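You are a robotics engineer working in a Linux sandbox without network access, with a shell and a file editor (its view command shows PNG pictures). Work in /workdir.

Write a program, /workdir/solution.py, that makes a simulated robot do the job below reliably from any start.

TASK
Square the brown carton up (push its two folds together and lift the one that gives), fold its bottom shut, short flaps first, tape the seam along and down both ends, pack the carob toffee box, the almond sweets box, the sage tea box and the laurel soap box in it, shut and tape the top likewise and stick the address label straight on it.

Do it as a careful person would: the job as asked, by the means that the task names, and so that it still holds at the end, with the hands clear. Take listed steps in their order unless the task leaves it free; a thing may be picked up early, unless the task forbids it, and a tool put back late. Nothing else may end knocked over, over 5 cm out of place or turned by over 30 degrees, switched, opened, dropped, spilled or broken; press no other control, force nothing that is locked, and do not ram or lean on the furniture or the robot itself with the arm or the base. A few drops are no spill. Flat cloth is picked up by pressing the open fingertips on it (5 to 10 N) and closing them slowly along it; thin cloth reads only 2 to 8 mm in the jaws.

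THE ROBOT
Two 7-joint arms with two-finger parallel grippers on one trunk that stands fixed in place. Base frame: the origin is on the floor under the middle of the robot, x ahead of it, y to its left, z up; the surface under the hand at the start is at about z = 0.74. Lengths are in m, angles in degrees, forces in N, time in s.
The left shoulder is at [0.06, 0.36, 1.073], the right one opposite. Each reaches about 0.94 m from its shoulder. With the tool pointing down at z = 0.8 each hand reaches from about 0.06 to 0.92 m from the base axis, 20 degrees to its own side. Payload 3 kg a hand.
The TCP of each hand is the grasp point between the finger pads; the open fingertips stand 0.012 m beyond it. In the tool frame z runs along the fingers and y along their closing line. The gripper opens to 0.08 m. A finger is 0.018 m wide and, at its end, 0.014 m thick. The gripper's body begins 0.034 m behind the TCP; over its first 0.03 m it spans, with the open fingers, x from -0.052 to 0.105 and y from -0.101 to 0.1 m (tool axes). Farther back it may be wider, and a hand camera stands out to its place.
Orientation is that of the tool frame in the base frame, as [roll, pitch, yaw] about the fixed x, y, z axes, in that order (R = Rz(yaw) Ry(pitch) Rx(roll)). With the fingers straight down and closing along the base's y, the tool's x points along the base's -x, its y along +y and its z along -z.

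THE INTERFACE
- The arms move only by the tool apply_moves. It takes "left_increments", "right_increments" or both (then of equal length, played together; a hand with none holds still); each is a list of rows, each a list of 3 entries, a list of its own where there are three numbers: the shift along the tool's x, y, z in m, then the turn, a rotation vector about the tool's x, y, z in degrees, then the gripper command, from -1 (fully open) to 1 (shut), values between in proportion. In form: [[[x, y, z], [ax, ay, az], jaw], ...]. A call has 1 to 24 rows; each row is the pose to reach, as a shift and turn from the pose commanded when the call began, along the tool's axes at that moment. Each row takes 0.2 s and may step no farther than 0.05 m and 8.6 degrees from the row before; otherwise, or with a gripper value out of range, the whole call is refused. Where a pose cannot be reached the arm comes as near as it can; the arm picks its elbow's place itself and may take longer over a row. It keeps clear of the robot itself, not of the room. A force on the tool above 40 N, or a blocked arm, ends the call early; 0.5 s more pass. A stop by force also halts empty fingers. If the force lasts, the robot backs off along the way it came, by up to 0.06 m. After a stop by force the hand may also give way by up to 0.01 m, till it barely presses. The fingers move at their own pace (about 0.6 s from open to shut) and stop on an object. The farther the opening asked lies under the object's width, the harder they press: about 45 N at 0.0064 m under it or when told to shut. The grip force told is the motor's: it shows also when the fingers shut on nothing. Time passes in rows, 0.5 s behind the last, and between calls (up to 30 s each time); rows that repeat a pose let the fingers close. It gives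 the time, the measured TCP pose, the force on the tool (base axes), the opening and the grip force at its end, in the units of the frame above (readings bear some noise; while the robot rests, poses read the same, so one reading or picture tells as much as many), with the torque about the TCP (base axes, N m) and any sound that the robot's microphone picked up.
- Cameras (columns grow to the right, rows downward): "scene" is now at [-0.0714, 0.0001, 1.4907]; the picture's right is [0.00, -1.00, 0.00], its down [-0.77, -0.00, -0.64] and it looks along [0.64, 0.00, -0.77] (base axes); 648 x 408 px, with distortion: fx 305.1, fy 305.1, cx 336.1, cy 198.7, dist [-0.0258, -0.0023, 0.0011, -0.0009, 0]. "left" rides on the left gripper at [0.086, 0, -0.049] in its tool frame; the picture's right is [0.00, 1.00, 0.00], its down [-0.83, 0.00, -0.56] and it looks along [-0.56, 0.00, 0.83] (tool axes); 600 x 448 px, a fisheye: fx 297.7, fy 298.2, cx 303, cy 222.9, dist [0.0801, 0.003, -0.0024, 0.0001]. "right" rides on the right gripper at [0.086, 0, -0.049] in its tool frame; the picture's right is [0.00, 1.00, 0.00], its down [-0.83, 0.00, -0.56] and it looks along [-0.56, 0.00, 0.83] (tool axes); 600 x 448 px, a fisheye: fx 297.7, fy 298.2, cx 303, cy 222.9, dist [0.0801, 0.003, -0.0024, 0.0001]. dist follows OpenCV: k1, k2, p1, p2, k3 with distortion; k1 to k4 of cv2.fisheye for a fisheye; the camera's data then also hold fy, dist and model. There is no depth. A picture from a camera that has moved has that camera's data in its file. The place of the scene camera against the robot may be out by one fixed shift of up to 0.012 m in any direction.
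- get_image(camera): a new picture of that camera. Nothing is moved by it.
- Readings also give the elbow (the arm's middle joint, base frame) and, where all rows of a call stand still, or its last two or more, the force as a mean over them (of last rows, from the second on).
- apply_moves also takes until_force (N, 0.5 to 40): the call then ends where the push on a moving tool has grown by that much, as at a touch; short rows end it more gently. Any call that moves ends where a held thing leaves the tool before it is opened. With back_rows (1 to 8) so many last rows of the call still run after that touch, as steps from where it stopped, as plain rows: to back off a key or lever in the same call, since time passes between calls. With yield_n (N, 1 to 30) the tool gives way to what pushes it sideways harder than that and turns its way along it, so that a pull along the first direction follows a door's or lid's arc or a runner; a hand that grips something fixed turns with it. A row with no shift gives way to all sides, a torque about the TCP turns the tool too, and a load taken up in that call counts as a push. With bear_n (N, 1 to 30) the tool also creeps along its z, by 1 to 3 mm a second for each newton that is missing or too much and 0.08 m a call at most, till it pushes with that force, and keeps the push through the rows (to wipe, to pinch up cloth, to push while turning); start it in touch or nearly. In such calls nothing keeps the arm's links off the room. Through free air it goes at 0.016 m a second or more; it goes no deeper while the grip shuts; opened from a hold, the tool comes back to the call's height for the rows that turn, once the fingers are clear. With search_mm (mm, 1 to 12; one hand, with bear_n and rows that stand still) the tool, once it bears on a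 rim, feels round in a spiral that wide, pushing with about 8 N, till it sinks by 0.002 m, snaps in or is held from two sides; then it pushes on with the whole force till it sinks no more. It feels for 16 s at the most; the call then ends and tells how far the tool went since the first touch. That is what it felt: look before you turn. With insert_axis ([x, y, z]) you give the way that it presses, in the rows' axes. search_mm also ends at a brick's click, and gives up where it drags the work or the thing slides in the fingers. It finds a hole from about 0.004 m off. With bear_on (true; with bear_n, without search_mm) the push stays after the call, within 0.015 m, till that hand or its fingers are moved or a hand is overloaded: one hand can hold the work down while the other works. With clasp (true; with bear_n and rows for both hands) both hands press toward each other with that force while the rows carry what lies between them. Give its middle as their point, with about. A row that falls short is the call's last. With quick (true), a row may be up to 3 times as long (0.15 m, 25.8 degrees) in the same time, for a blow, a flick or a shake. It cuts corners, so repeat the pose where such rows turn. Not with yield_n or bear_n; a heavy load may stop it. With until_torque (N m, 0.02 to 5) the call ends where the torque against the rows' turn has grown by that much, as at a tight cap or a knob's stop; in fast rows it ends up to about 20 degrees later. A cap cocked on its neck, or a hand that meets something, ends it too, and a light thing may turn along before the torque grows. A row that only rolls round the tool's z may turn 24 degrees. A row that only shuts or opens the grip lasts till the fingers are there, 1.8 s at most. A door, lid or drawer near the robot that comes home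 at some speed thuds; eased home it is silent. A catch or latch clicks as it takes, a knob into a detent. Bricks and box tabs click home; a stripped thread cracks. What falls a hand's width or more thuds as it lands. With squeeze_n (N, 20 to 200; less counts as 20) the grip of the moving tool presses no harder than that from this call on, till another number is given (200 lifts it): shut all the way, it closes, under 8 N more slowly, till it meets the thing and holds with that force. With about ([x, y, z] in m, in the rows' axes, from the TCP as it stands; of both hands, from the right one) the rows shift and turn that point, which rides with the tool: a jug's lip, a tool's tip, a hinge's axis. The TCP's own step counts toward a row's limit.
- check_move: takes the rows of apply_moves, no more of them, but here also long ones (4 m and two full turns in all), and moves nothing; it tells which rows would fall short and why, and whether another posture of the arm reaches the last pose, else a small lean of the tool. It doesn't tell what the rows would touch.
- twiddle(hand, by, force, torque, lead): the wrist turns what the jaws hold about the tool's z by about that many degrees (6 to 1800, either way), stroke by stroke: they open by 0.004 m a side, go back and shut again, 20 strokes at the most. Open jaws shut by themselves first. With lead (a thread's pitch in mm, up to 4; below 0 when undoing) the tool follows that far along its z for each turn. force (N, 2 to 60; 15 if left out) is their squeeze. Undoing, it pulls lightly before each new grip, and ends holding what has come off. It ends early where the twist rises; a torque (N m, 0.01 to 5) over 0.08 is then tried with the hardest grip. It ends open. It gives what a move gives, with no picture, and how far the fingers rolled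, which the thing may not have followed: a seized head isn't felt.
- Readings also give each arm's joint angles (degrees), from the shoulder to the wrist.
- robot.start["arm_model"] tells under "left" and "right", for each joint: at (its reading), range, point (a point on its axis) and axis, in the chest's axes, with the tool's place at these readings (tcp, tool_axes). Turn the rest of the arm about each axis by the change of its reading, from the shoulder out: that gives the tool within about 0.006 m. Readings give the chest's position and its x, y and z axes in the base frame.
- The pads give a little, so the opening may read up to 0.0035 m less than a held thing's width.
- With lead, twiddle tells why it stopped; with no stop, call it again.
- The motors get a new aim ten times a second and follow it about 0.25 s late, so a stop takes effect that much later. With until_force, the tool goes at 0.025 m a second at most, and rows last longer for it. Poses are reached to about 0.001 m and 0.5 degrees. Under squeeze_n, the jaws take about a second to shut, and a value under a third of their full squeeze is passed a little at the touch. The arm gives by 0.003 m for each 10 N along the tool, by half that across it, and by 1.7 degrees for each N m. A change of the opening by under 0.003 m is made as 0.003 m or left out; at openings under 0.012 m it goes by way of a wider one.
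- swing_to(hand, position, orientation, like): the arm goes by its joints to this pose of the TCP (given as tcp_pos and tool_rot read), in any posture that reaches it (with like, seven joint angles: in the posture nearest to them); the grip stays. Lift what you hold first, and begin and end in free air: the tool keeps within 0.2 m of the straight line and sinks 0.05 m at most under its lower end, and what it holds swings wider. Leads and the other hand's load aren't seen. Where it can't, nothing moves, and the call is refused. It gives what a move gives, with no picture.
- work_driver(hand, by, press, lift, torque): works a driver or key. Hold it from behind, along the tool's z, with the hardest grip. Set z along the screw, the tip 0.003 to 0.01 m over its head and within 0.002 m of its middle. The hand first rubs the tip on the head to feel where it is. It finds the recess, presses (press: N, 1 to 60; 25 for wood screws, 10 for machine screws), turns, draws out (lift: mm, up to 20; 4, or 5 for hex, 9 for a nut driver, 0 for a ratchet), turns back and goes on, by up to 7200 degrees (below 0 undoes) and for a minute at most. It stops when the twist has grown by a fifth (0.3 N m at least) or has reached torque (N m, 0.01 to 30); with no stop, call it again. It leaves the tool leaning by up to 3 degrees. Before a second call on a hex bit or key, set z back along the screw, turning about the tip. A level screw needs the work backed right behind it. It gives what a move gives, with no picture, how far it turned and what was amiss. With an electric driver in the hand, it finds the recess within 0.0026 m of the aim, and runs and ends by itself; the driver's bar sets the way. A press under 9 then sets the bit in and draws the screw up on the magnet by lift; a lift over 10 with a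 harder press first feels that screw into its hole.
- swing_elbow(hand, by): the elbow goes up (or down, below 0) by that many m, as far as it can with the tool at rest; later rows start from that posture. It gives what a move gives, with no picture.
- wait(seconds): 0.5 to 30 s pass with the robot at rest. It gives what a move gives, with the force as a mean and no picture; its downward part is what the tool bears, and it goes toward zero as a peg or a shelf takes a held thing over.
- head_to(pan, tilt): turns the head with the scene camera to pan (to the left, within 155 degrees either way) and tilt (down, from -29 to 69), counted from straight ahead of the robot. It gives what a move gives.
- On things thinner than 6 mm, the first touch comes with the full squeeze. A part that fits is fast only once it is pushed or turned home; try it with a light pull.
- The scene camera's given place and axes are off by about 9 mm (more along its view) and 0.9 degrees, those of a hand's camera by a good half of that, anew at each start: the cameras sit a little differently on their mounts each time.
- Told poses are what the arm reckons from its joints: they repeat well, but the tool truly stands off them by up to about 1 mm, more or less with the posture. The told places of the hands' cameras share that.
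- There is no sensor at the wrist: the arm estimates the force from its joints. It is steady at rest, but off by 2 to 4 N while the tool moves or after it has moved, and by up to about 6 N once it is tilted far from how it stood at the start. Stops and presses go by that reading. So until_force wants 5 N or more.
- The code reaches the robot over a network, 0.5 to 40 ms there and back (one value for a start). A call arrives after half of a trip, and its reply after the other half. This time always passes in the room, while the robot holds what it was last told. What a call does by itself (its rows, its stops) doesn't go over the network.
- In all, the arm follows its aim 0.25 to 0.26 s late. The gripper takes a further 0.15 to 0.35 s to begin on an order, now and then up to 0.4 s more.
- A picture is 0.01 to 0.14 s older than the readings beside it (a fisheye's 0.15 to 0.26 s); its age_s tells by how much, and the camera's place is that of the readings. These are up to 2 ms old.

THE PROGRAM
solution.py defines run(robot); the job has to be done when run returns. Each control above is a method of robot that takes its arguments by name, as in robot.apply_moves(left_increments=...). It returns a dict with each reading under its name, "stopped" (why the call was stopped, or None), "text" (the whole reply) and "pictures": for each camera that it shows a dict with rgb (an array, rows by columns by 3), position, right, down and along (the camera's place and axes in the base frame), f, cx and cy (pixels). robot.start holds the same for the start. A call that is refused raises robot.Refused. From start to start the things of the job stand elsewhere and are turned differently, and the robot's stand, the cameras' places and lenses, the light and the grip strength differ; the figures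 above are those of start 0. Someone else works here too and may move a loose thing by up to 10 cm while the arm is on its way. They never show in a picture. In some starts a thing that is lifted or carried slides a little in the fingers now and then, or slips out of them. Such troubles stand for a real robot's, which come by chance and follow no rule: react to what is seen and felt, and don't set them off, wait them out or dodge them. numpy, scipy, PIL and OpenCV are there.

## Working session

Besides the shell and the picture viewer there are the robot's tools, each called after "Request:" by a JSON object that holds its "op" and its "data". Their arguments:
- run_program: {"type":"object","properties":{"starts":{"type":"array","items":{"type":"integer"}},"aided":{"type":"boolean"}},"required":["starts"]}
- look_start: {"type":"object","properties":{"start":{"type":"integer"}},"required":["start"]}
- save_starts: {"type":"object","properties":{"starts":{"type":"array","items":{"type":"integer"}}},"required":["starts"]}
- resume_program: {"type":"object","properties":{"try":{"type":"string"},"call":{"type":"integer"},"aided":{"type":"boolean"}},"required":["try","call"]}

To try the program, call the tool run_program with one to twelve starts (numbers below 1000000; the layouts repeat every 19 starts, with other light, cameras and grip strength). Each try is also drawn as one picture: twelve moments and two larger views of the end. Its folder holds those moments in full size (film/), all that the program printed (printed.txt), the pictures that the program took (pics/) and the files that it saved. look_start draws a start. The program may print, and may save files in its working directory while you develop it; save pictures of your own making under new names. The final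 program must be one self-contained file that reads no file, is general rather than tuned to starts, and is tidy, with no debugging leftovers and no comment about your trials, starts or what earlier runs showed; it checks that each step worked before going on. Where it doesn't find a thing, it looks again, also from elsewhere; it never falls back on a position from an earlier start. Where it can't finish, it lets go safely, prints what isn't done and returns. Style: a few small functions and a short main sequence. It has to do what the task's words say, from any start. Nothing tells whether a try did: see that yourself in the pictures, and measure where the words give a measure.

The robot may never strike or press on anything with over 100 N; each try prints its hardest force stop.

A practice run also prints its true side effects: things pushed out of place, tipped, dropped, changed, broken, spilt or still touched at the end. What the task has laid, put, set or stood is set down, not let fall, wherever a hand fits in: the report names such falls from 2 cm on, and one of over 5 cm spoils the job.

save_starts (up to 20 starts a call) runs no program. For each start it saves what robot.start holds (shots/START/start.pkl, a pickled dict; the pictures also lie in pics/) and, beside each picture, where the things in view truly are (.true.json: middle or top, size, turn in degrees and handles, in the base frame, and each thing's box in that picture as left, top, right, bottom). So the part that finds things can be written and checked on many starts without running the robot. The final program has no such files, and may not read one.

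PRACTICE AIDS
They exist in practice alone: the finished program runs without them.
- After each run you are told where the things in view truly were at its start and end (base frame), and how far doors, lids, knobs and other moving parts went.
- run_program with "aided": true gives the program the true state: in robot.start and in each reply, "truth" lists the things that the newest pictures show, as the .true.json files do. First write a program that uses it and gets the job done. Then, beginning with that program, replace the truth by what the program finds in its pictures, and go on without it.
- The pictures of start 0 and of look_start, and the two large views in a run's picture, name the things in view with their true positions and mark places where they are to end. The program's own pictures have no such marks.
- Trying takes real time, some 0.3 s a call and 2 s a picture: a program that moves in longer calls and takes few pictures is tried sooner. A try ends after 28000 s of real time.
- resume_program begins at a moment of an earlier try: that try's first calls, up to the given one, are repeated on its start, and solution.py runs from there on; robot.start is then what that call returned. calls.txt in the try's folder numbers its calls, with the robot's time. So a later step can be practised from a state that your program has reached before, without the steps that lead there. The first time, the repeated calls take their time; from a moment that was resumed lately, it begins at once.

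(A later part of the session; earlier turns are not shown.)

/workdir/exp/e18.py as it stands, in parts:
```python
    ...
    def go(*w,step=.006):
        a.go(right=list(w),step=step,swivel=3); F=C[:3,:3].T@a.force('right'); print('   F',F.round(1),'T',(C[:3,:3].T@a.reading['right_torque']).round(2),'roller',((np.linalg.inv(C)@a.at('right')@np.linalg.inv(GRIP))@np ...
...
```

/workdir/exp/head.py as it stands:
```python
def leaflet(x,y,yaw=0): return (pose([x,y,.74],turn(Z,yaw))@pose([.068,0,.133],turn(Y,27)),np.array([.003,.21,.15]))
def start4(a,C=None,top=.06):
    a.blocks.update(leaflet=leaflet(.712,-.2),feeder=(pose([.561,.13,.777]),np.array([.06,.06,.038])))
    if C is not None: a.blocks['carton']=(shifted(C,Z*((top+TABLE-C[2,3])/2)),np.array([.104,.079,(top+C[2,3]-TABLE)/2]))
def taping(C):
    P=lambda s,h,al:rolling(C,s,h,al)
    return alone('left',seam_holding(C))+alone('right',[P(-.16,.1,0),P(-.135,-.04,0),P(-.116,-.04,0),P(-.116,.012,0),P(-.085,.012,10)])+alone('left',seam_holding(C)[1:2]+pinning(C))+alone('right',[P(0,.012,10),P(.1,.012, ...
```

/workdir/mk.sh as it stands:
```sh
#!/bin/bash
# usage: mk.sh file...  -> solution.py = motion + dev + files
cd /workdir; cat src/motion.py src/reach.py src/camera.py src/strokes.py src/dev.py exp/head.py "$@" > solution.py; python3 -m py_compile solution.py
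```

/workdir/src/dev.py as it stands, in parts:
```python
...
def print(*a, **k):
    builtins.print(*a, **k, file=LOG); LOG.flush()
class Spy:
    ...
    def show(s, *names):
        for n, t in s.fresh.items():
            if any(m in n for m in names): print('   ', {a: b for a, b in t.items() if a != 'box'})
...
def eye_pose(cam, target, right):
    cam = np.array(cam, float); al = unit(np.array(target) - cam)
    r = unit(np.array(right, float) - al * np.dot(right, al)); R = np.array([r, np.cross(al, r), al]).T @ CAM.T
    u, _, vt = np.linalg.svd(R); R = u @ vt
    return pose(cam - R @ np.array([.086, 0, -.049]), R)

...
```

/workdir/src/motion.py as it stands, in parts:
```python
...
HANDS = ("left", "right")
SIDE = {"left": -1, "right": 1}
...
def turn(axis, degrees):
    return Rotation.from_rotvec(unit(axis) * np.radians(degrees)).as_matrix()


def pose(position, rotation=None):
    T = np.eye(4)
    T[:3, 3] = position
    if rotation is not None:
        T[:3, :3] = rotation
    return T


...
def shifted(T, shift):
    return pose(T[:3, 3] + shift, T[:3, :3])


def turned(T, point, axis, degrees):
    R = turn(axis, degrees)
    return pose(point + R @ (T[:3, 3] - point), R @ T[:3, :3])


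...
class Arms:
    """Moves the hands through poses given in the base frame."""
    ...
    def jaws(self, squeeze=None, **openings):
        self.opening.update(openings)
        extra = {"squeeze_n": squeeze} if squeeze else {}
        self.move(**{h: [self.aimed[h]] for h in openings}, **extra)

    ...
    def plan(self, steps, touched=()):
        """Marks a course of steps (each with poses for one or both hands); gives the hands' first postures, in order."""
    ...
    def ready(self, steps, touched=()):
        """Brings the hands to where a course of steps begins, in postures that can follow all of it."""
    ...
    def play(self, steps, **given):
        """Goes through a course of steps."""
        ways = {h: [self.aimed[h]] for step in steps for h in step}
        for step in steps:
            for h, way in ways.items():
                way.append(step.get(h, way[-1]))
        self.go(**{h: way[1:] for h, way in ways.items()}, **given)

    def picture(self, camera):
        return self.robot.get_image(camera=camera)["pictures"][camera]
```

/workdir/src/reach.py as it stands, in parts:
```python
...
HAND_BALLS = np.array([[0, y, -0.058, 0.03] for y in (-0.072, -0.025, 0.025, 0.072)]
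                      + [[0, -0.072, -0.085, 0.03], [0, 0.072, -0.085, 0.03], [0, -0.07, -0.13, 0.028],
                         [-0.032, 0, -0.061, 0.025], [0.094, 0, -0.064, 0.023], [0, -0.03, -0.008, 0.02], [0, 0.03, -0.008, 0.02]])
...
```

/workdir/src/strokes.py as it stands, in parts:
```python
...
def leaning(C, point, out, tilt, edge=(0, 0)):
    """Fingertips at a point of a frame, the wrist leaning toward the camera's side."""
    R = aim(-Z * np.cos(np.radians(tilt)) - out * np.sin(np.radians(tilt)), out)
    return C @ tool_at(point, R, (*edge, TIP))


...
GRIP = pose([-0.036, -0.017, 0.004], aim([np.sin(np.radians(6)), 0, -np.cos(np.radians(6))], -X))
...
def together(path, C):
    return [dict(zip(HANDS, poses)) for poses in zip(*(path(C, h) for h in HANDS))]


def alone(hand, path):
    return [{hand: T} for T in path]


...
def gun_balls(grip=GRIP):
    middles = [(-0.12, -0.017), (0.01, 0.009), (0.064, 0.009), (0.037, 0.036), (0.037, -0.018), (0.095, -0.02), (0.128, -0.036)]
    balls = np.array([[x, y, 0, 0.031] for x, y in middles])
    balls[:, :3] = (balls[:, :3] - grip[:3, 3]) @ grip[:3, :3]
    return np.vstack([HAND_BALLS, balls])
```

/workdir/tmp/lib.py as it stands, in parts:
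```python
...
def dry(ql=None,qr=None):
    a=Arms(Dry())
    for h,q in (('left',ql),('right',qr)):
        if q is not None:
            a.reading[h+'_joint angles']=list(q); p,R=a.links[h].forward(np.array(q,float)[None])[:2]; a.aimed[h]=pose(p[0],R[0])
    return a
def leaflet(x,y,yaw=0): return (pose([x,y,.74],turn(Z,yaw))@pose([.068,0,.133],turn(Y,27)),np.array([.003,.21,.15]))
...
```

View /workdir/tmp/a.jpg

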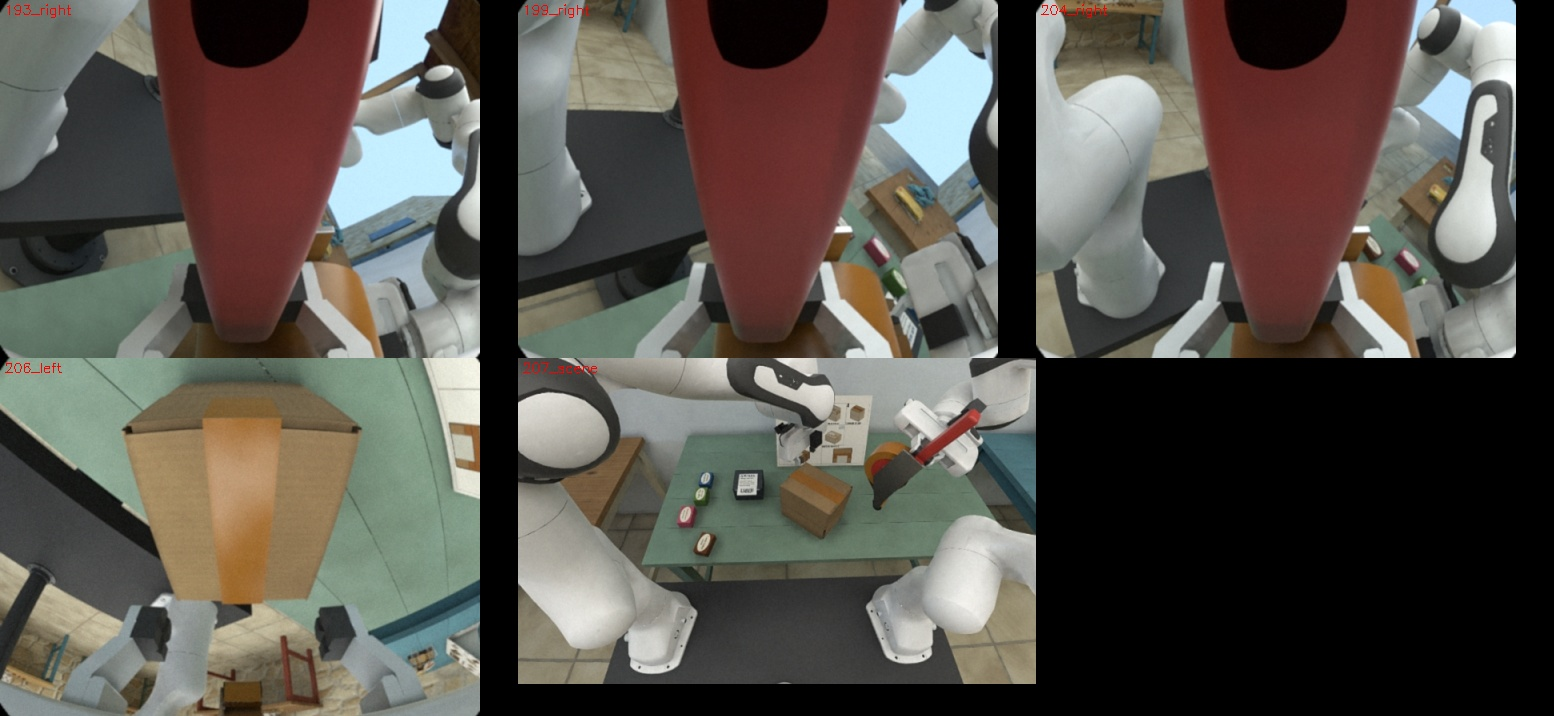

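View /workdir/runs/044_start4/film.png

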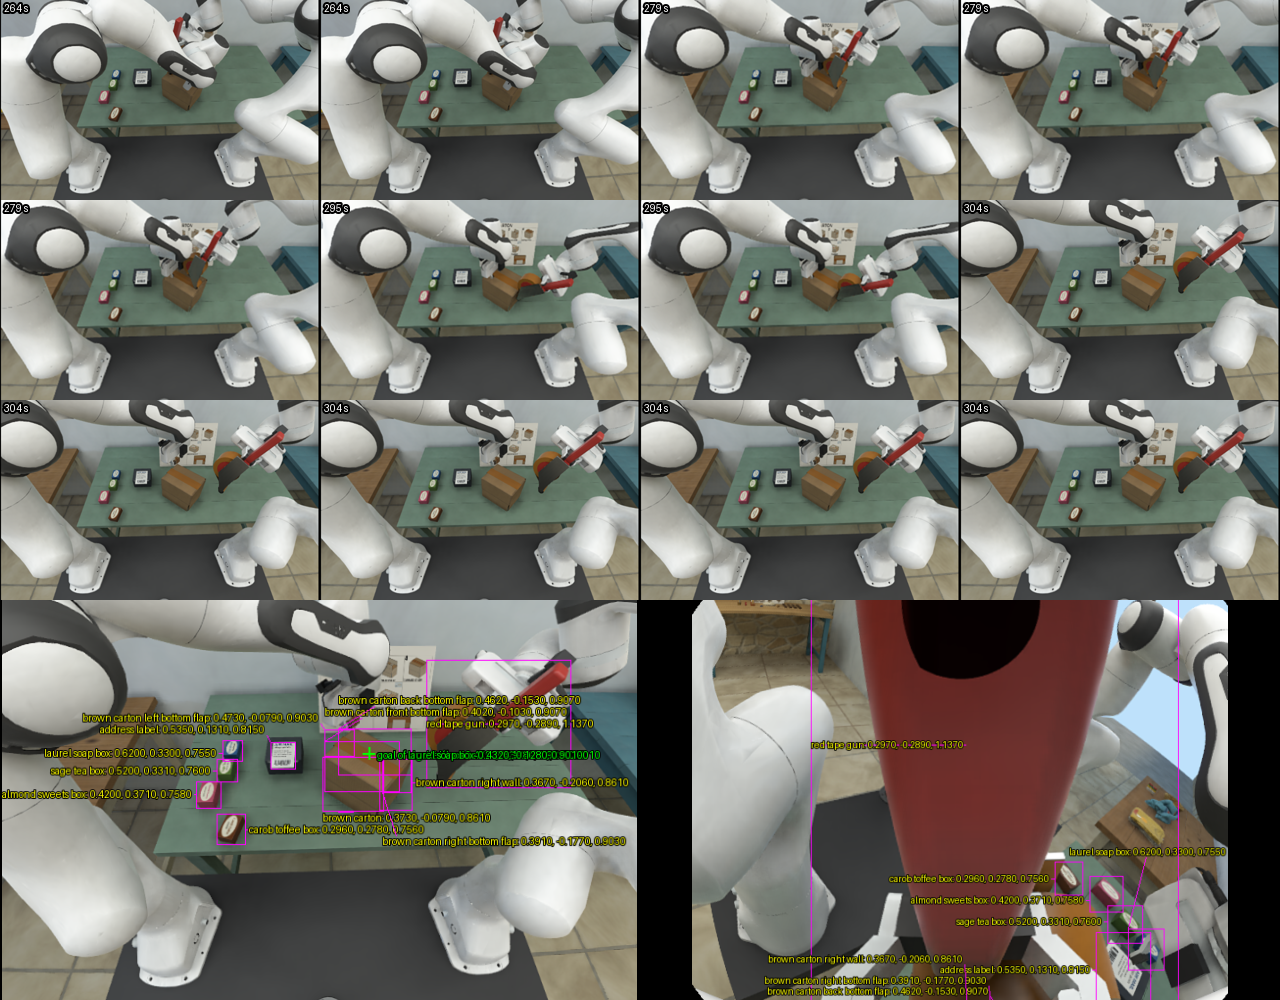

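```bash
cd /workdir && python3 - <<'E'
import cv2,numpy as np
im=cv2.imread('runs/044_start4/pics/207_scene.png')[110:240,310:510]
cv2.imwrite('tmp/a.jpg',cv2.resize(im,None,fx=6,fy=6,interpolation=cv2.INTER_CUBIC))
E
```

```text
(no output)
```

View /workdir/tmp/a.jpg

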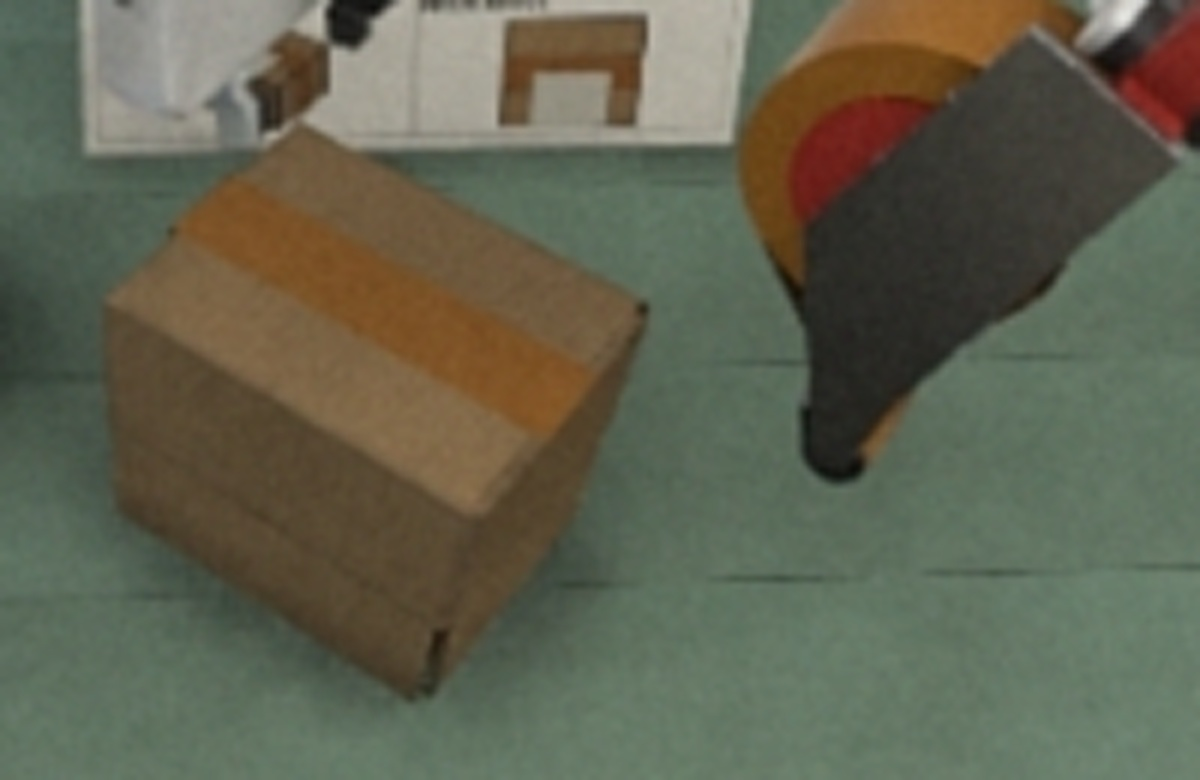

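```bash
cd /workdir && sed -n '/^def main/,$p' runs/038_start4/solution.py; W=220 bash -c 'head -14 runs/038_start4/log.txt | cut -c1-200'; cat exp/gun.py | head -30
```

```text
def main(r):
    a=Arms(r); r.verbose=1
    a.blocks+=[leaflet(.712,-.2)]
    C=pose([.432,-.1275,.907],turn(Z,230))
    a.opening.update(left=.03,right=.045)
    a.go(right=shifted(a.aimed['right'],[.03,-.15,.05]),step=.04)
    T=pose([.44,-.52,1.0],aim(-Z,-X)); a.ready(alone('right',[T,shifted(T,-.2*Z)])); a.picture('right')
    g=r.truth['red tape gun']; T=pose(g['centre'],turn(Z,g['yaw']))@GRIP; r.show('gun')
    a.go(right=shifted(T,Z*.06),step=.03); a.go(right=T,step=.007)
    a.jaws(200,right=0); assert a.width('right')>.018
    a.go(right=shifted(T,Z*.05),step=.01); a.go(right=shifted(T,Z*.28),step=.03); r.show('gun')
    a.load['right']=gun_balls()
    P=lambda s,h,al:rolling(C,s,h,al)
    st=alone('left',seam_holding(C))+alone('right',[P(-.16,.06,0),P(-.135,-.04,0),P(-.116,-.04,0),P(-.116,.012,0),P(-.085,.012,10)])+alone('left',seam_holding(C)[1:2]+pinning(C))+alone('right',[P(0,.012,10),P(.1,.012,10),P(.116,.012,55),P(.116,-.045,55),P(.125,-.045,35),P(.15,.06,35)])
    a.ready(st,[(shifted(C,-.06*Z),np.array([.11,.08,.11]))][:0])
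    a.play(st[1:4],step=.01); a.picture('scene')
    a.play(st[4:6]); r.show('gun','left wall'); a.picture('right'); a.picture('scene'); a.picture('left')
#1 220s wait L[0.370 -0.080 1.029] F[0.5 0.0 -0.1] w12 R[0.496 -0.185 1.029] F[-0.2 -2.0 0.4] w12 bb46.4 bw90.2 fb42.3 ft0.6 lb86.5 lw89.8 rb86.7 rt0.0 rw89.8
#2 221s apply R[0.525 -0.336 1.079] F[-2.4 -0.9 3.0] w45 bb46.4 bw90.2 fb42.3 ft0.6 lb86.5 lw89.8 rb86.7 rt0.0 rw89.8
ready [1.   1.   6.04] {'right': array([-18., -18.,  -5., 149.,  -2.,  49., -21.])}
#3 225s swing R[0.440 -0.520 1.000] F[-1.0 -0.2 0.9] w45 bb46.4 bw90.2 fb42.3 ft0.6 lb86.5 lw89.8 rb86.7 rw89.8
#4 226s apply R[0.440 -0.520 1.000] F[-0.8 -0.7 0.8] w45 bb46.4 bw90.2 fb42.3 ft0.6 lb86.5 lw89.8 rb86.7 rw89.8
#5 pic right bb46.4 bw90.2 fb42.3 ft0.6 lb86.5 lw89.8 rb86.7 rw89.8
    {'name': 'red tape gun', 'centre': [0.444, -0.506, 0.769], 'size': [0.307, 0.125, 0.058], 'yaw': 10.0, 'tilt': 0, 'foot_top_z': [0.74, 0.798], 'handles': [[0.355, -0.539, 0.769]]}
#6 228s apply R[0.412 -0.530 0.833] F[-0.6 -2.0 1.4] w45 bb46.4 bw90.2 fb42.3 ft0.6 lb86.5 lw89.8 rb86.7 rw89.8
#7 230s apply R[0.412 -0.530 0.773] F[0.3 -0.2 0.2] w45 bb46.4 bw90.2 fb42.3 ft0.6 lb86.5 lw89.8 rb86.7 rw89.8
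#8 232s apply R[0.412 -0.529 0.773] F[-1.4 0.1 2.4] w22 bb46.4 bw90.2 fb42.3 ft0.6 lb86.5 lw89.8 rb86.7 rw89.8
#9 234s apply R[0.411 -0.530 0.822] F[-0.2 -1.3 -4.6] w22 bb46.4 bw90.2 fb42.3 ft0.6 lb86.5 lw89.8 rb86.7 rw89.8
#10 236s apply R[0.410 -0.529 1.054] F[-1.1 -1.5 -3.9] w22 bb46.4 bw90.2 fb42.3 ft0.6 lb86.5 lw89.8 rb86.7 rw89.8
    {'name': 'red tape gun', 'centre': [0.443, -0.506, 1.05], 'size': [0.307, 0.125, 0.058], 'yaw': 10.0, 'tilt': 0, 'foot_top_z': [1.02, 1.079], 'handles': [[0.353, -0.539, 1.05]]}
ready [0.99 1.   0.76] {'right': array([-23.,  52.,  63.,  82.,  36.,  95.,  74.])}
ROLLER=np.array([.142,-.049,0]); BETA=np.radians(6)
GRIP=pose([-.036,-.017,.004],aim([np.sin(BETA),0,-np.cos(BETA)],-X))
def gun_hand(p,s,alpha):
    al=np.radians(alpha); xg=-Z*np.cos(al)-s*np.sin(al); yg=-s*np.cos(al)+Z*np.sin(al)
    R=np.column_stack([xg,yg,np.cross(xg,yg)])
    return pose(p-R@ROLLER,R)@GRIP
```

```bash
cd /workdir && cat > exp/e19.py <<'E'
def main(r):
    a=Arms(r); r.verbose=1
    C=pose([.432,-.1275,.907],turn(Z,230)); start4(a,C,0); a.links['right'].load=gun_balls()
    a.opening['left']=.064
    T=pose([.444,-.506,.769],turn(Z,10))@GRIP
    a.ready(alone('right',[shifted(T,.2*Z),shifted(T,.06*Z)]))
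    a.go(right=shifted(T,.06*Z),step=.03); r.show('gun')
    a.go(right=shifted(T,.008*Z),step=.008); a.go(right=shifted(T,.002*Z),step=.003); r.show('gun')
    a.jaws(right=.05); a.go(right=shifted(T,.06*Z),step=.015); r.show('gun');  a.links['right'].load=HAND_BALLS
    a.go(right=shifted(T,.25*Z),step=.04); a.picture('right'); r.show('gun')
    E=eye_pose((C@[.2,0,.06,1])[:3],(C@[.104,0,-.04,1])[:3],C[:3,1])
    a.ready(alone('right',[E,E])); a.picture('right'); a.picture('scene')
E
./mk.sh exp/e19.py
```

```text
(no output)
```

Request:
{"op": "resume_program", "data": {"try": "044_start4", "call": 157, "aided": true}}

```text
start 4: the program ran to its end; ended at 325 s after 13 calls; force stops 0; side effects: none; picture: runs/045_start4/film.png
truly, at the start (base frame, m): brown carton middle [0.405, -0.125, 0.742], turned -90.0 degrees; carob toffee box middle [0.296, 0.278, 0.756], turned 166.0 degrees; brown carton inside top [0.365, -0.125, 0.818], turned -90.0 degrees; almond sweets box middle [0.301, 0.123, 0.758], turned -172.0 degrees; sage tea box middle [0.426, 0.055, 0.76], turned -107.0 degrees; laurel soap box middle [0.419, 0.171, 0.755], turned 22.0 degrees; address label middle [0.535, 0.13, 0.815], turned -90.0 degrees; brown carton back top flap middle [0.489, -0.275, 0.751], turned to 0.0 degrees (shut 90.0, open 0.0); brown carton front top flap middle [0.489, -0.125, 0.742], turned to 0.0 degrees (shut 90.0, open 0.0); brown carton back wall middle [0.405, -0.275, 0.751], turned to 178.0 degrees (shut 90.0, open 0.0); brown carton left top flap middle [0.485, -0.1, 0.748], turned to 0.0 degrees (shut 90.0, open 0.0); brown carton left wall middle [0.405, -0.1, 0.748], turned to 2.0 degrees (shut 90.0, open 0.0); leaflet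 middle [0.809, -0.2, 0.873], turned -90.0 degrees; brown carton back bottom flap middle [0.321, -0.275, 0.751], turned to 0.0 degrees (shut 90.0, open 0.0); label feeder middle [0.561, 0.13, 0.777], turned -90.0 degrees; brown carton front bottom flap middle [0.321, -0.125, 0.742], turned to 0.0 degrees (shut 90.0, open 0.0)
truly, at the end (base frame, m): brown carton middle [0.373, -0.079, 0.861], turned -130.0 degrees; carob toffee box middle [0.296, 0.278, 0.756], turned 166.0 degrees; brown carton inside top [0.432, -0.128, 0.901], turned -130.0 degrees; almond sweets box middle [0.42, 0.371, 0.758], turned -180.0 degrees; sage tea box middle [0.52, 0.331, 0.76], turned 0.0 degrees; laurel soap box middle [0.62, 0.33, 0.755], turned 0.0 degrees; address label middle [0.535, 0.131, 0.815], turned -90.0 degrees; brown carton back bottom flap middle [0.462, -0.153, 0.907], turned to 90.3 degrees (shut 90.0, open 0.0); brown carton right bottom flap middle [0.391, -0.177, 0.903], turned to 89.9 degrees (shut 90.0, open 0.0); brown carton front bottom flap middle [0.402, -0.103, 0.907], turned to 90.3 degrees (shut 90.0, open 0.0); brown carton left bottom flap middle [0.473, -0.079, 0.903], turned to 89.9 degrees (shut 90.0, open 0.0); brown carton back wall middle [0.491, -0.177, 0.861], turned to 90.1 degrees (shut 90.0, open 0.0); brown carton right wall middle [0.367, -0.206, 0.861], turned to 89.9 degrees (shut 90.0, open 0.0); brown carton left wall middle [0.497, -0.05, 0.861], turned to 89.9 degrees (shut 90.0, open 0.0); brown carton right top flap middle [0.367, -0.206, 0.782], turned to 0.0 degrees (shut 90.0, open 0.0); label feeder middle [0.561, 0.131, 0.777], turned -90.0 degrees
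truly, parts that move: brown carton back top flap turns from 90 (shut) to 0 (open) degrees: 0 at the start, 0 to 0.7 on the way, 0.7 at the end; brown carton front top flap turns from 90 (shut) to 0 (open) degrees: 0 at the start, 0 to 0.7 on the way, 0.5 at the end; brown carton back wall turns from 90 (shut) to 0 (open) degrees: 178 at the start, 90.1 to 178 on the way, 90.1 at the end; brown carton left top flap turns from 90 (shut) to 0 (open) degrees: 0 at the start, 0 to 0 on the way, 0 at the end; brown carton left wall turns from 90 (shut) to 0 (open) degrees: 2 at the start, 2 to 89.9 on the way, 89.9 at the end; brown carton back bottom flap turns from 90 (shut) to 0 (open) degrees: 0 at the start, 0 to 90.3 on the way, 90.3 at the end; brown carton front bottom flap turns from 90 (shut) to 0 (open) degrees: 0 at the start, 0 to 90.3 on the way, 90.3 at the end; brown carton right bottom flap turns from 90 (shut) to 0 (open) degrees: 90 at the start, 89.9 to 90 on the way, 89.9 at the end
Traceback (most recent call last):
  File "solution.py", line 551, in run
    main(spy)
    ~~~~^^^^^
  File "solution.py", line 583, in main
    a.ready(alone('right',[E,E])); a.picture('right'); a.picture('scene')
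    ~~~~~~~^^^^^^^^^^^^^^^^^^^^^^
  File "solution.py", line 184, in ready
    raise Failed("the arms find no way to their next place")
<run_path>.Failed: the arms find no way to their next place
```

```bash
cd /workdir
cat exp/clasp.py exp/e9.py exp/e13.py exp/e14.py; cut -c1-220 runs/023_start4/log.txt | sed -E "s/ [bflr][bt]-?0\.[0-9]//g"; cut -c1-150 runs/045_start4/log.txt | head -20
```

```text
def clasp_poses(centre,s,lean,gapw,tilt=35):
    """s: unit from right hand to left hand; lean: deg about s (positive = wrists away from robot)"""
    out={}; k=np.radians(tilt)
    for h,g in (('left',1),('right',-1)):
        R=aim(-Z*np.cos(k)-g*s*np.sin(k),g*s)
        out[h]=turned(tool_at(centre+g*s*(.104+gapw),R,(-.009,0,TIP)),centre,s,lean)
    return out
def main(r):
    a=Arms(r); r.verbose=2
    a.opening.update(left=.05,right=.05)
    c=np.array([.41,-.141,.819]); g=np.array([.45,-.16,.8645])
    P=lambda p,l,w:clasp_poses(p,Y,l,w)
    way=[P(c+Z*.2,0,.08),P(c+Z*.02,-20,.04),P(c,-20,.02),P(c,-20,-.003),P(c+Z*.08,-20,-.003),P(g+Z*.035,25,-.003),P(g+Z*.025,70,-.003),P(g,70,-.003),P(g,70,.03),P(g+Z*.2,30,.08)]
    for h in HANDS: a.ready(h,[w[h] for w in way])
    for w,st in zip(way[1:],(.04,.01,.004,.015,.015,.015,.004,.005,.04)):
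        if a.move(**w,step=st,swivel=6): return
        if st==.004: r.show('wall')
    a.picture('scene'); r.show('bottom flap','top flap')
def leaflet(x,y,yaw=0): return (pose([x,y,.74],turn(Z,yaw))@pose([.068,0,.133],turn(Y,27)),np.array([.003,.21,.15]))
def main(r):
    a=Arms(r); r.verbose=1
    a.opening.update(left=.05,right=.05)
    a.blocks+=[leaflet(.712,-.2)]
    C0=pose([.45,-.16,.907],turn(Z,271)); C=pose([.43,-.13,.907],turn(Z,230))
    a.opening.update(left=.04,right=.04)
    way=[both(pinching,C0,.13)]+carrying(C0,C)+[both(pinching,C,.13)]
    a.ready(way); a.play(way[1:2]); a.jaws(20,left=0,right=0); a.play(way[2:-1],swivel=5); a.jaws(left=.03,right=.03); a.play(way[-1:],step=.04)
    r.show('wall')
    a.opening.update(left=.012,right=.012)
    sp,sh,lo=together(splaying,C),together(short_folding,C),long_flaps(C); ho=alone('right',long_folding(C,'right')[:1])+alone('left',short_holding(C))
    a.ready(sp[-1:]+sp+sh+ho+lo)
    a.play(sp[:1],step=.04)
    a.play(sp[1:]); a.play(sh[:1],step=.04); a.play(sh[1:4]); a.play(sh[4:6]); a.play(sh[6:7]); a.play(sh[7:])
    a.opening.update(left=.08)
    a.play(ho[:2],step=.04); a.play(ho[2:]); a.picture('scene')
    a.play(lo[:4]); a.play(lo[4:6]); a.play(lo[6:8])
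    a.opening.update(left=.012)
    a.play(lo[8:10]); a.play(lo[10:15]); a.play(lo[15:-1]); a.picture('scene'); r.show('wall')
    a.play(lo[-1:]); a.picture('scene'); r.show('wall')
def main(r):
    a=Arms(r); r.verbose=1
    a.blocks+=[leaflet(.712,-.2)]
    C=pose([.43,-.13,.907],turn(Z,230))
    a.opening.update(left=.08,right=.012)
    lo=long_flaps(C); ho=alone('right',long_folding(C,'right')[:1])+alone('left',short_holding(C))
    a.ready(ho+lo)
    a.play(ho[2:]); r.show('left wall')
    a.play(lo[:5]); a.play(lo[5:8]); r.show('left wall'); a.play(lo[8:10])
    a.opening.update(left=.012)
    a.play(lo[10:11]); r.show('left wall'); a.play(lo[11:14]); a.play(lo[14:17]); r.show('left wall'); a.play(lo[17:-1]); a.picture('scene'); r.show('wall')
    a.play(lo[-1:]); a.picture('scene'); r.show('wall')
#1 127s wait L[0.406 0.128 0.907] F[-0.6 1.4 -0.3] w40 R[0.407 -0.343 0.992] F[-1.1 -1.7 -0.5] w40 bw98.5 lw81.5 rw81.5
ready left direct -2.29 best 0.96 [ 51. -18. -15. 151.  46.  33. -90.]
#2 133s swing L[0.410 0.057 1.023] F[1.2 0.8 0.5] w40 q[50 -18 -13 151 46 33 -91] bw98.5 lw81.5 rw81.5
ready right direct 0.23 best 0.48 [   1.  -28.  -13.  156.   32.   62. -118.]
#3 136s swing R[0.410 -0.339 1.024] F[-1.8 -2.1 1.0] w40 q[2 -28 -13 156 32 62 -118] bw98.5 lw81.5 rw81.5
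#4 138s apply L[0.407 0.017 0.844] F[1.4 1.3 2.1] w50 q[63 15 -15 140 134 19 -178] R[0.409 -0.298 0.844] F[-2.8 -1.5 -0.9] w50 q[22 -1 -19 162 96 34 -183] bw98.5 lw81.5 rw81.5
#5 139s apply L[0.407 -0.003 0.823] F[-0.3 1.6 1.1] w50 q[64 20 -15 136 138 20 -180] R[0.409 -0.279 0.823] F[-1.3 -2.1 0.7] w50 q[23 4 -17 160 104 35 -188] bw98.5 lw81.5 rw81.5
#6 140s apply L[0.407 -0.022 0.824] F[1.1 12.7 0.1] w50 q[65 21 -14 134 138 19 -179] R[0.408 -0.259 0.824] F[-3.2 -11.2 -0.8] w50 q[25 5 -15 160 107 35 -188] bw90.3 lw89.7 rw89
    {'name': 'brown carton left wall', 'centre': [0.409, -0.038, 0.819], 'moves': 'turns', 'axis': [-1.0, -0.01, 0.0], 'pivot': [0.409, -0.04, 0.894], 'now': 89.7, 'shut_open': [90.0, 0.0]}
    {'name': 'brown carton right wall', 'centre': [0.411, -0.242, 0.819], 'moves': 'turns', 'axis': [-1.0, -0.01, 0.0], 'pivot': [0.411, -0.24, 0.744], 'now': 89.7, 'shut_open': [90.0, 0.0]}
    {'name': 'brown carton back wall', 'centre': [0.41, -0.14, 0.896], 'moves': 'turns', 'axis': [-1.0, -0.01, 0.0], 'pivot': [0.411, -0.24, 0.894], 'now': 90.3, 'shut_open': [90.0, 0.0]}
#7 142s apply L[0.408 -0.022 0.904] F[1.2 9.7 -1.7] w50 q[63 9 -10 137 123 11 -164] R[0.409 -0.259 0.904] F[-1.7 -12.7 -1.3] w50 q[24 -14 -14 166 86 28 -164] bw90.2 lw89.8 rw89
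#8 144s apply L[0.453 -0.041 0.904] F[-0.2 10.2 0.6] w50 q[48 19 -13 124 63 55 -92] R[0.453 -0.278 0.904] F[-2.4 -11.4 1.1] w50 q[15 6 -17 140 40 67 -111] bw90.1 lw89.9 rw89.9
#9 146s apply L[0.455 -0.042 0.891] F[0.3 7.1 -0.4] w50 q[36 40 -11 102 65 97 -70] R[0.456 -0.278 0.891] F[-1.9 -9.4 1.7] w50 q[9 32 -15 114 37 107 -89] bw90.5 lw89.5 rw89.5
#10 148s apply L[0.455 -0.042 0.866] F[0.3 7.9 1.2] w50 q[37 43 -12 101 66 97 -72] R[0.455 -0.279 0.866] F[-2.8 -11.1 1.8] w50 q[8 36 -14 113 37 105 -90] bw90.5 lw89.5 rw89.5
    {'name': 'brown carton left wall', 'centre': [0.45, -0.058, 0.863], 'moves': 'turns', 'axis': [-0.02, 0.0, 1.0], 'pivot': [0.525, -0.06, 0.864], 'now': 89.5, 'shut_open': [90.0, 0.0]}
    {'name': 'brown carton right wall', 'centre': [0.451, -0.262, 0.863], 'moves': 'turns', 'axis': [-0.02, 0.0, 1.0], 'pivot': [0.376, -0.26, 0.862], 'now': 89.5, 'shut_open': [90.0, 0.0]}
    {'name': 'brown carton back wall', 'centre': [0.527, -0.16, 0.864], 'moves': 'turns', 'axis': [-0.02, 0.0, 1.0], 'pivot': [0.525, -0.26, 0.864], 'now': 90.5, 'shut_open': [90.0, 0.0]}
#11 150s apply L[0.451 -0.017 0.869] F[-1.0 -11.6 3.4] w50 q[36 42 -12 102 62 99 -74] R[0.455 -0.308 0.866] F[-3.7 -0.6 0.9] w50 q[6 36 -15 112 34 106 -92] bw90.7 lw89.3 rw89.3
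#12 152s apply L[0.453 0.039 1.069] F[-0.3 -0.8 0.5] w50 q[41 -2 -16 126 46 73 -76] R[0.453 -0.358 1.068] F[-1.0 -3.3 0.9] w50 q[5 -7 -19 128 26 94 -100] bw90.7 lw89.3 rw89.3
#13 pic scene bw90.7 lw89.3 rw89.3
    {'name': 'brown carton right bottom flap', 'centre': [0.451, -0.262, 0.941], 'handles': [[0.427, -0.262, 0.971]], 'moves': 'turns', 'axis': [-1.0, 0.0, 0.0], 'pivot': [0.451, -0.262, 0.903], 'now': 0.0, 'shut_open': 
    {'name': 'brown carton left bottom flap', 'centre': [0.449, -0.058, 0.941], 'handles': [[0.473, -0.058, 0.971]], 'moves': 'turns', 'axis': [1.0, 0.0, 0.0], 'pivot': [0.449, -0.058, 0.903], 'now': -0.0, 'shut_open': [
    {'name': 'brown carton back bottom flap', 'centre': [0.527, -0.16, 0.945], 'handles': [[0.527, -0.192, 0.975]], 'moves': 'turns', 'axis': [0.01, -1.0, 0.0], 'pivot': [0.527, -0.16, 0.907], 'now': 0.0, 'shut_open': [9
    {'name': 'brown carton front bottom flap', 'centre': [0.373, -0.16, 0.945], 'handles': [[0.373, -0.128, 0.975]], 'moves': 'turns', 'axis': [-0.01, 1.0, 0.0], 'pivot': [0.373, -0.16, 0.907], 'now': 0.4, 'shut_open': [
    {'name': 'brown carton right top flap', 'centre': [0.451, -0.262, 0.782], 'handles': [[0.451, -0.262, 0.752]], 'moves': 'turns', 'axis': [1.0, 0.0, 0.0], 'pivot': [0.451, -0.262, 0.82], 'now': 0.0, 'shut_open': [90.0
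    {'name': 'brown carton left top flap', 'centre': [0.449, -0.058, 0.782], 'handles': [[0.449, -0.058, 0.752]], 'moves': 'turns', 'axis': [-1.0, 0.0, 0.0], 'pivot': [0.449, -0.058, 0.82], 'now': -0.0, 'shut_open': [90.
END 13
#1 305s wait L[0.467 -0.086 1.018] F[0.1 0.2 -0.5] w64 R[0.282 -0.313 1.166] F[-2.7 -2.6 -1.8] w22 bb90.3 bw90.1 fb90.3 ft0.5 lb89.9 lw89.9 rb89.9 rw8
ready [1.   0.99 3.7 ] [('r', 0), ('l', 0)]
#2 308s apply R[0.411 -0.529 0.973] F[-0.9 0.3 -3.6] w22 bb90.3 bw90.1 fb90.3 ft0.5 lb89.9 lw89.9 rb89.9 rw89.9
#3 310s apply R[0.410 -0.530 0.833] F[-2.0 -0.9 -1.7] w22 bb90.3 bw90.1 fb90.3 ft0.5 lb89.9 lw89.9 rb89.9 rw89.9
    {'name': 'red tape gun', 'centre': [0.443, -0.506, 0.828], 'size': [0.307, 0.125, 0.058], 'yaw': 10.0, 'tilt': 1, 'foot_top_z': [0.795, 0.861], 'h
#4 312s apply R[0.411 -0.529 0.780] F[-0.7 -1.1 -1.5] w22 bb90.3 bw90.1 fb90.3 ft0.5 lb89.9 lw89.9 rb89.9 rw89.9
#5 313s apply R[0.411 -0.530 0.776] F[-0.5 -1.2 0.6] w22 bb90.3 bw90.1 fb90.3 ft0.5 lb89.9 lw89.9 rb89.9 rw89.9
    {'name': 'red tape gun', 'centre': [0.444, -0.506, 0.771], 'size': [0.307, 0.125, 0.058], 'yaw': 10.0, 'tilt': 1, 'foot_top_z': [0.74, 0.803], 'ha
#6 314s apply R[0.411 -0.530 0.775] F[0.3 -0.9 2.7] w50 bb90.3 bw90.1 fb90.3 ft0.5 lb89.9 lw89.9 rb89.9 rw89.9
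#7 315s apply R[0.411 -0.529 0.832] F[-1.3 -0.7 -1.4] w50 bb90.3 bw90.1 fb90.3 ft0.5 lb89.9 lw89.9 rb89.9 rw89.9
    {'name': 'red tape gun', 'centre': [0.443, -0.507, 0.769], 'size': [0.307, 0.125, 0.058], 'yaw': 10.0, 'tilt': 0, 'foot_top_z': [0.74, 0.798], 'ha
#8 317s apply R[0.411 -0.529 1.023] F[-1.2 -1.4 -0.1] w50 bb90.3 bw90.1 fb90.3 ft0.5 lb89.9 lw89.9 rb89.9 rw89.9
#9 pic right bb90.3 bt0.7 bw90.1 fb90.3 ft0.5 lb89.9 lw89.9 rb89.9 rw89.9
ready [ 1.   -9.98  4.08] [('l', 0), ('r', array([-129.,   83.,  135.,  165.,  164.,  -18.,  -32.]))]
#10 320s apply L[0.498 0.319 1.122] F[1.1 -0.5 -0.9] w64 R[0.500 -0.320 1.119] F[-1.2 -1.2 -0.1] w50 bb90.3 bt0.7 bw90.1 fb90.3 lb89.9 lw89.9 rb89.9 r
ready [ 1.   -9.98 11.29] [('r', array([-129.,   83.,  135.,  165.,  164.,  -18.,  -32.])), ('l', 0)]
#11 321s apply L[0.459 0.269 1.151] F[1.1 1.0 0.2] w64 R[0.460 -0.270 1.149] F[0.0 -2.2 -0.3] w50 bb90.3 bt0.7 bw90.1 fb90.3 lb89.9 lw89.9 rb89.9 rt0.
ready [ 1.   -9.98  9.18] [('l', 0), ('r', array([-129.,   83.,  135.,  165.,  164.,  -18.,  -32.]))]
#12 323s apply L[0.499 0.220 1.181] F[0.3 -1.2 1.6] w64 R[0.500 -0.220 1.179] F[-1.2 -0.6 0.0] w50 bb90.3 bt0.7 bw90.1 fb90.3 lb89.9 lw89.9 rb89.9 rw8
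ready [ 1.   -9.98  7.01] [('l', 0), ('r', array([-129.,   83.,  135.,  165.,  164.,  -18.,  -32.]))]
```

```bash
cd /workdir && cat > tmp/scan5.py <<'E'
exec(open('tmp/lib.py').read())
import time
def clasp(centre,heading,lean,half):
    F=pose(centre,turn(Z,heading))
    return {h:F@turned(leaning(np.eye(4),[SIDE[h]*half,0,0],SIDE[h]*X,35,(-.009,0)),np.zeros(3),X,lean) for h in HANDS}
def roll(c0,h0,l0,c1,h1,l1,half,lift=.05):
    top=max(c0[2],c1[2])+lift
    up=lambda c,z:np.r_[c[:2],z]
    way=[clasp(up(c0,c0[2]+.17),h0,l0*.5,half+.06),clasp(up(c0,c0[2]+.03),h0,l0,half+.04),clasp(c0,h0,l0,half+.02),clasp(c0,h0,l0,half)]
    for k in np.linspace(0,1,7): way.append(clasp(up(c0+k*(c1-c0),top),h0+k*(h1-h0),l0+k*(l1-l0),half))
    way+=[clasp(c1,h1,l1,half),clasp(c1,h1,l1,half+.02),clasp(up(c1,c1[2]+.17),h1,l1*.5,half+.06)]
    return way
if __name__=='__main__':
  a=dry(); a.blocks['leaflet']=leaflet(.712,-.2)
  for xy in ((.47,-.1),(.47,-.02),(.45,-.2)):
    c=lambda z:np.r_[xy,z]
    for hm in (-40,-65,-90):
        out=[]
        for l0,l1,m0,m1 in ((70,-20,60,-30),(-25,65,-55,35),(45,-45,60,-30),(-45,45,-55,35)):
            m=a.plan(roll(c(.8615),-40,l0,c(.844),hm,l1,.079))[0]; w1=a.why
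            n=a.plan(roll(c(.844),hm,m0,c(.795),-40,m1,.079))[0]; w2=a.why
            out.append('%5.2f %5.2f'%(max(m,-9),max(n,-9)))
        print(xy,hm,' | '.join(out),flush=True)
E
time python3 tmp/scan5.py
```

```text
(0.47, -0.1) -40  0.59  0.65 | -1.87 -0.13 |  0.13  0.65 |  0.52 -0.13
(0.47, -0.1) -65  0.40  0.77 | -1.66 -1.56 | -0.08  0.77 | -1.64 -1.56
(0.47, -0.1) -90  0.33 -9.00 | -9.00 -1.35 |  0.13 -9.00 | -2.01 -1.35
(0.47, -0.02) -40 -2.21  0.44 | -1.02 -0.13 | -2.20  0.44 |  0.33 -0.13
(0.47, -0.02) -65 -1.51  0.25 |  0.20  0.26 | -2.74  0.25 |  0.63  0.26
(0.47, -0.02) -90 -0.44 -9.00 | -9.00  0.41 | -1.12 -9.00 | -0.50  0.41
(0.45, -0.2) -40  0.33  0.24 |  0.09 -0.37 |  0.19  0.24 | -0.07 -0.37
(0.45, -0.2) -65  0.87  0.71 |  0.09 -2.77 |  0.74  0.71 | -0.07 -2.77
(0.45, -0.2) -90  0.45 -0.70 | -6.55  0.22 |  0.72 -0.70 | -1.16  0.22
real	0m37.516s
user	0m35.269s
sys	0m2.002s
```

```bash
cd /workdir && cat > exp/e20.py <<'E'
def clasp(centre,heading,lean,half):
    F=pose(centre,turn(Z,heading))
    return {h:F@turned(leaning(np.eye(4),[SIDE[h]*half,0,0],SIDE[h]*X,35,(-.009,0)),np.zeros(3),X,lean) for h in HANDS}
def roll(a,c0,h0,l0,c1,h1,l1,half,lift=.05):
    top=max(c0[2],c1[2])+lift
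    up=lambda c,z:np.r_[c[:2],z]
    way=[clasp(up(c0,c0[2]+.17),h0,l0*.5,half+.06),clasp(up(c0,c0[2]+.03),h0,l0,half+.04),clasp(c0,h0,l0,half+.02),clasp(c0,h0,l0,half-.003)]
    for k in np.linspace(0,1,7): way.append(clasp(up(c0+k*(c1-c0),top),h0+k*(h1-h0),l0+k*(l1-l0),half-.003))
    way+=[clasp(c1+.015*Z,h1,l1,half-.003),clasp(c1,h1,l1,half-.003),clasp(c1,h1,l1,half+.02),clasp(up(c1,c1[2]+.17),h1,l1*.5,half+.06)]
    a.ready(way,['carton'])
    a.play(way[1:2],step=.04); a.play(way[2:3],step=.01); a.play(way[3:4],step=.004); a.play(way[4:-3],swivel=6); a.play(way[-3:-2],step=.004); a.play(way[-2:-1],step=.006); a.play(way[-1:],step=.04)
def main(r):
    a=Arms(r); r.verbose=1
    C=pose([.432,-.1275,.907],turn(Z,230)); start4(a,C,0)
    a.opening.update(left=.05,right=.05)
    roll(a,np.array([.432,-.1275,.8615]),-40,70,np.array([.47,-.1,.845]),-40,-20,.079)
    a.picture('scene'); a.picture('left'); r.show('wall')
    C=pose([.47,-.1,.833],turn(Z,230)); start4(a,C,.12)
    roll(a,np.array([.47,-.1,.844]),-40,60,np.array([.47,-.1,.7925]),-40,-30,.079,.04)
    a.picture('scene'); r.show('wall','top flap')
    a.opening.update(left=.012,right=.012); start4(a,C,.08)
    sp=together(splaying,C)
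    a.ready(sp[-1:]+sp,['carton']); a.play(sp[:1],step=.04); a.play(sp[1:]); a.picture('scene'); r.show('wall','top flap')
E
./mk.sh exp/e20.py
```

```text
(no output)
```

Request:
{"op": "resume_program", "data": {"try": "045_start4", "call": 165, "aided": true}}

```text
start 4: the program ran to its end; ended at 384 s after 35 calls; force stops 0; side effects: none; picture: runs/046_start4/film.png
truly, at the start (base frame, m): brown carton middle [0.405, -0.125, 0.742], turned -90.0 degrees; carob toffee box middle [0.296, 0.278, 0.756], turned 166.0 degrees; brown carton inside top [0.365, -0.125, 0.818], turned -90.0 degrees; almond sweets box middle [0.301, 0.123, 0.758], turned -172.0 degrees; sage tea box middle [0.426, 0.055, 0.76], turned -107.0 degrees; laurel soap box middle [0.419, 0.171, 0.755], turned 22.0 degrees; address label middle [0.535, 0.13, 0.815], turned -90.0 degrees; brown carton back top flap middle [0.489, -0.275, 0.751], turned to 0.0 degrees (shut 90.0, open 0.0); brown carton front top flap middle [0.489, -0.125, 0.742], turned to 0.0 degrees (shut 90.0, open 0.0); brown carton back wall middle [0.405, -0.275, 0.751], turned to 178.0 degrees (shut 90.0, open 0.0); brown carton left top flap middle [0.485, -0.1, 0.748], turned to 0.0 degrees (shut 90.0, open 0.0); brown carton left wall middle [0.405, -0.1, 0.748], turned to 2.0 degrees (shut 90.0, open 0.0); leaflet middle [0.809, -0.2, 0.873], turned -90.0 degrees; brown carton back bottom flap middle [0.321, -0.275, 0.751], turned to 0.0 degrees (shut 90.0, open 0.0); label feeder middle [0.561, 0.13, 0.777], turned -90.0 degrees; brown carton front bottom flap middle [0.321, -0.125, 0.742], turned to 0.0 degrees (shut 90.0, open 0.0)
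truly, at the end (base frame, m): brown carton middle [0.409, -0.049, 0.787], turned 50.0 degrees; carob toffee box middle [0.296, 0.278, 0.756], turned 166.0 degrees; brown carton inside top [0.468, -0.099, 0.748], turned 50.0 degrees; almond sweets box middle [0.42, 0.371, 0.758], turned -180.0 degrees; sage tea box middle [0.52, 0.331, 0.76], turned 0.0 degrees; laurel soap box middle [0.62, 0.33, 0.755], turned 0.0 degrees; address label middle [0.535, 0.131, 0.815], turned -90.0 degrees; brown carton back top flap middle [0.548, -0.166, 0.86], turned to -45.7 degrees (shut 90.0, open 0.0); brown carton front top flap middle [0.388, -0.032, 0.86], turned to -45.4 degrees (shut 90.0, open 0.0); brown carton back wall middle [0.527, -0.148, 0.787], turned to 90.1 degrees (shut 90.0, open 0.0); brown carton left top flap middle [0.403, -0.177, 0.867], turned to 0.0 degrees (shut 90.0, open 0.0); brown carton right top flap middle [0.533, -0.021, 0.867], turned to -0.0 degrees (shut 90.0, open 0.0); brown carton left wall middle [0.403, -0.177, 0.787], turned to 89.9 degrees (shut 90.0, open 0.0); brown carton right wall middle [0.534, -0.021, 0.787], turned to 89.9 degrees (shut 90.0, open 0.0); brown carton front bottom flap middle [0.438, -0.074, 0.742], turned to 90.2 degrees (shut 90.0, open 0.0); brown carton back bottom flap middle [0.498, -0.124, 0.742], turned to 90.2 degrees (shut 90.0, open 0.0)
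truly, parts that move: brown carton back top flap turns from 90 (shut) to 0 (open) degrees: 0 at the start, -45.7 to 3.2 on the way, -45.7 at the end; brown carton front top flap turns from 90 (shut) to 0 (open) degrees: 0 at the start, -45.4 to 3.8 on the way, -45.4 at the end; brown carton back wall turns from 90 (shut) to 0 (open) degrees: 178 at the start, 90.1 to 178 on the way, 90.1 at the end; brown carton left top flap turns from 90 (shut) to 0 (open) degrees: 0 at the start, 0 to 0 on the way, 0 at the end; brown carton left wall turns from 90 (shut) to 0 (open) degrees: 2 at the start, 2 to 89.9 on the way, 89.9 at the end; brown carton back bottom flap turns from 90 (shut) to 0 (open) degrees: 0 at the start, 0 to 90.3 on the way, 90.2 at the end; brown carton front bottom flap turns from 90 (shut) to 0 (open) degrees: 0 at the start, 0 to 90.3 on the way, 90.2 at the end; brown carton left bottom flap turns from 90 (shut) to 0 (open) degrees: 89.9 at the start, 89.9 to 89.9 on the way, 89.9 at the end
```

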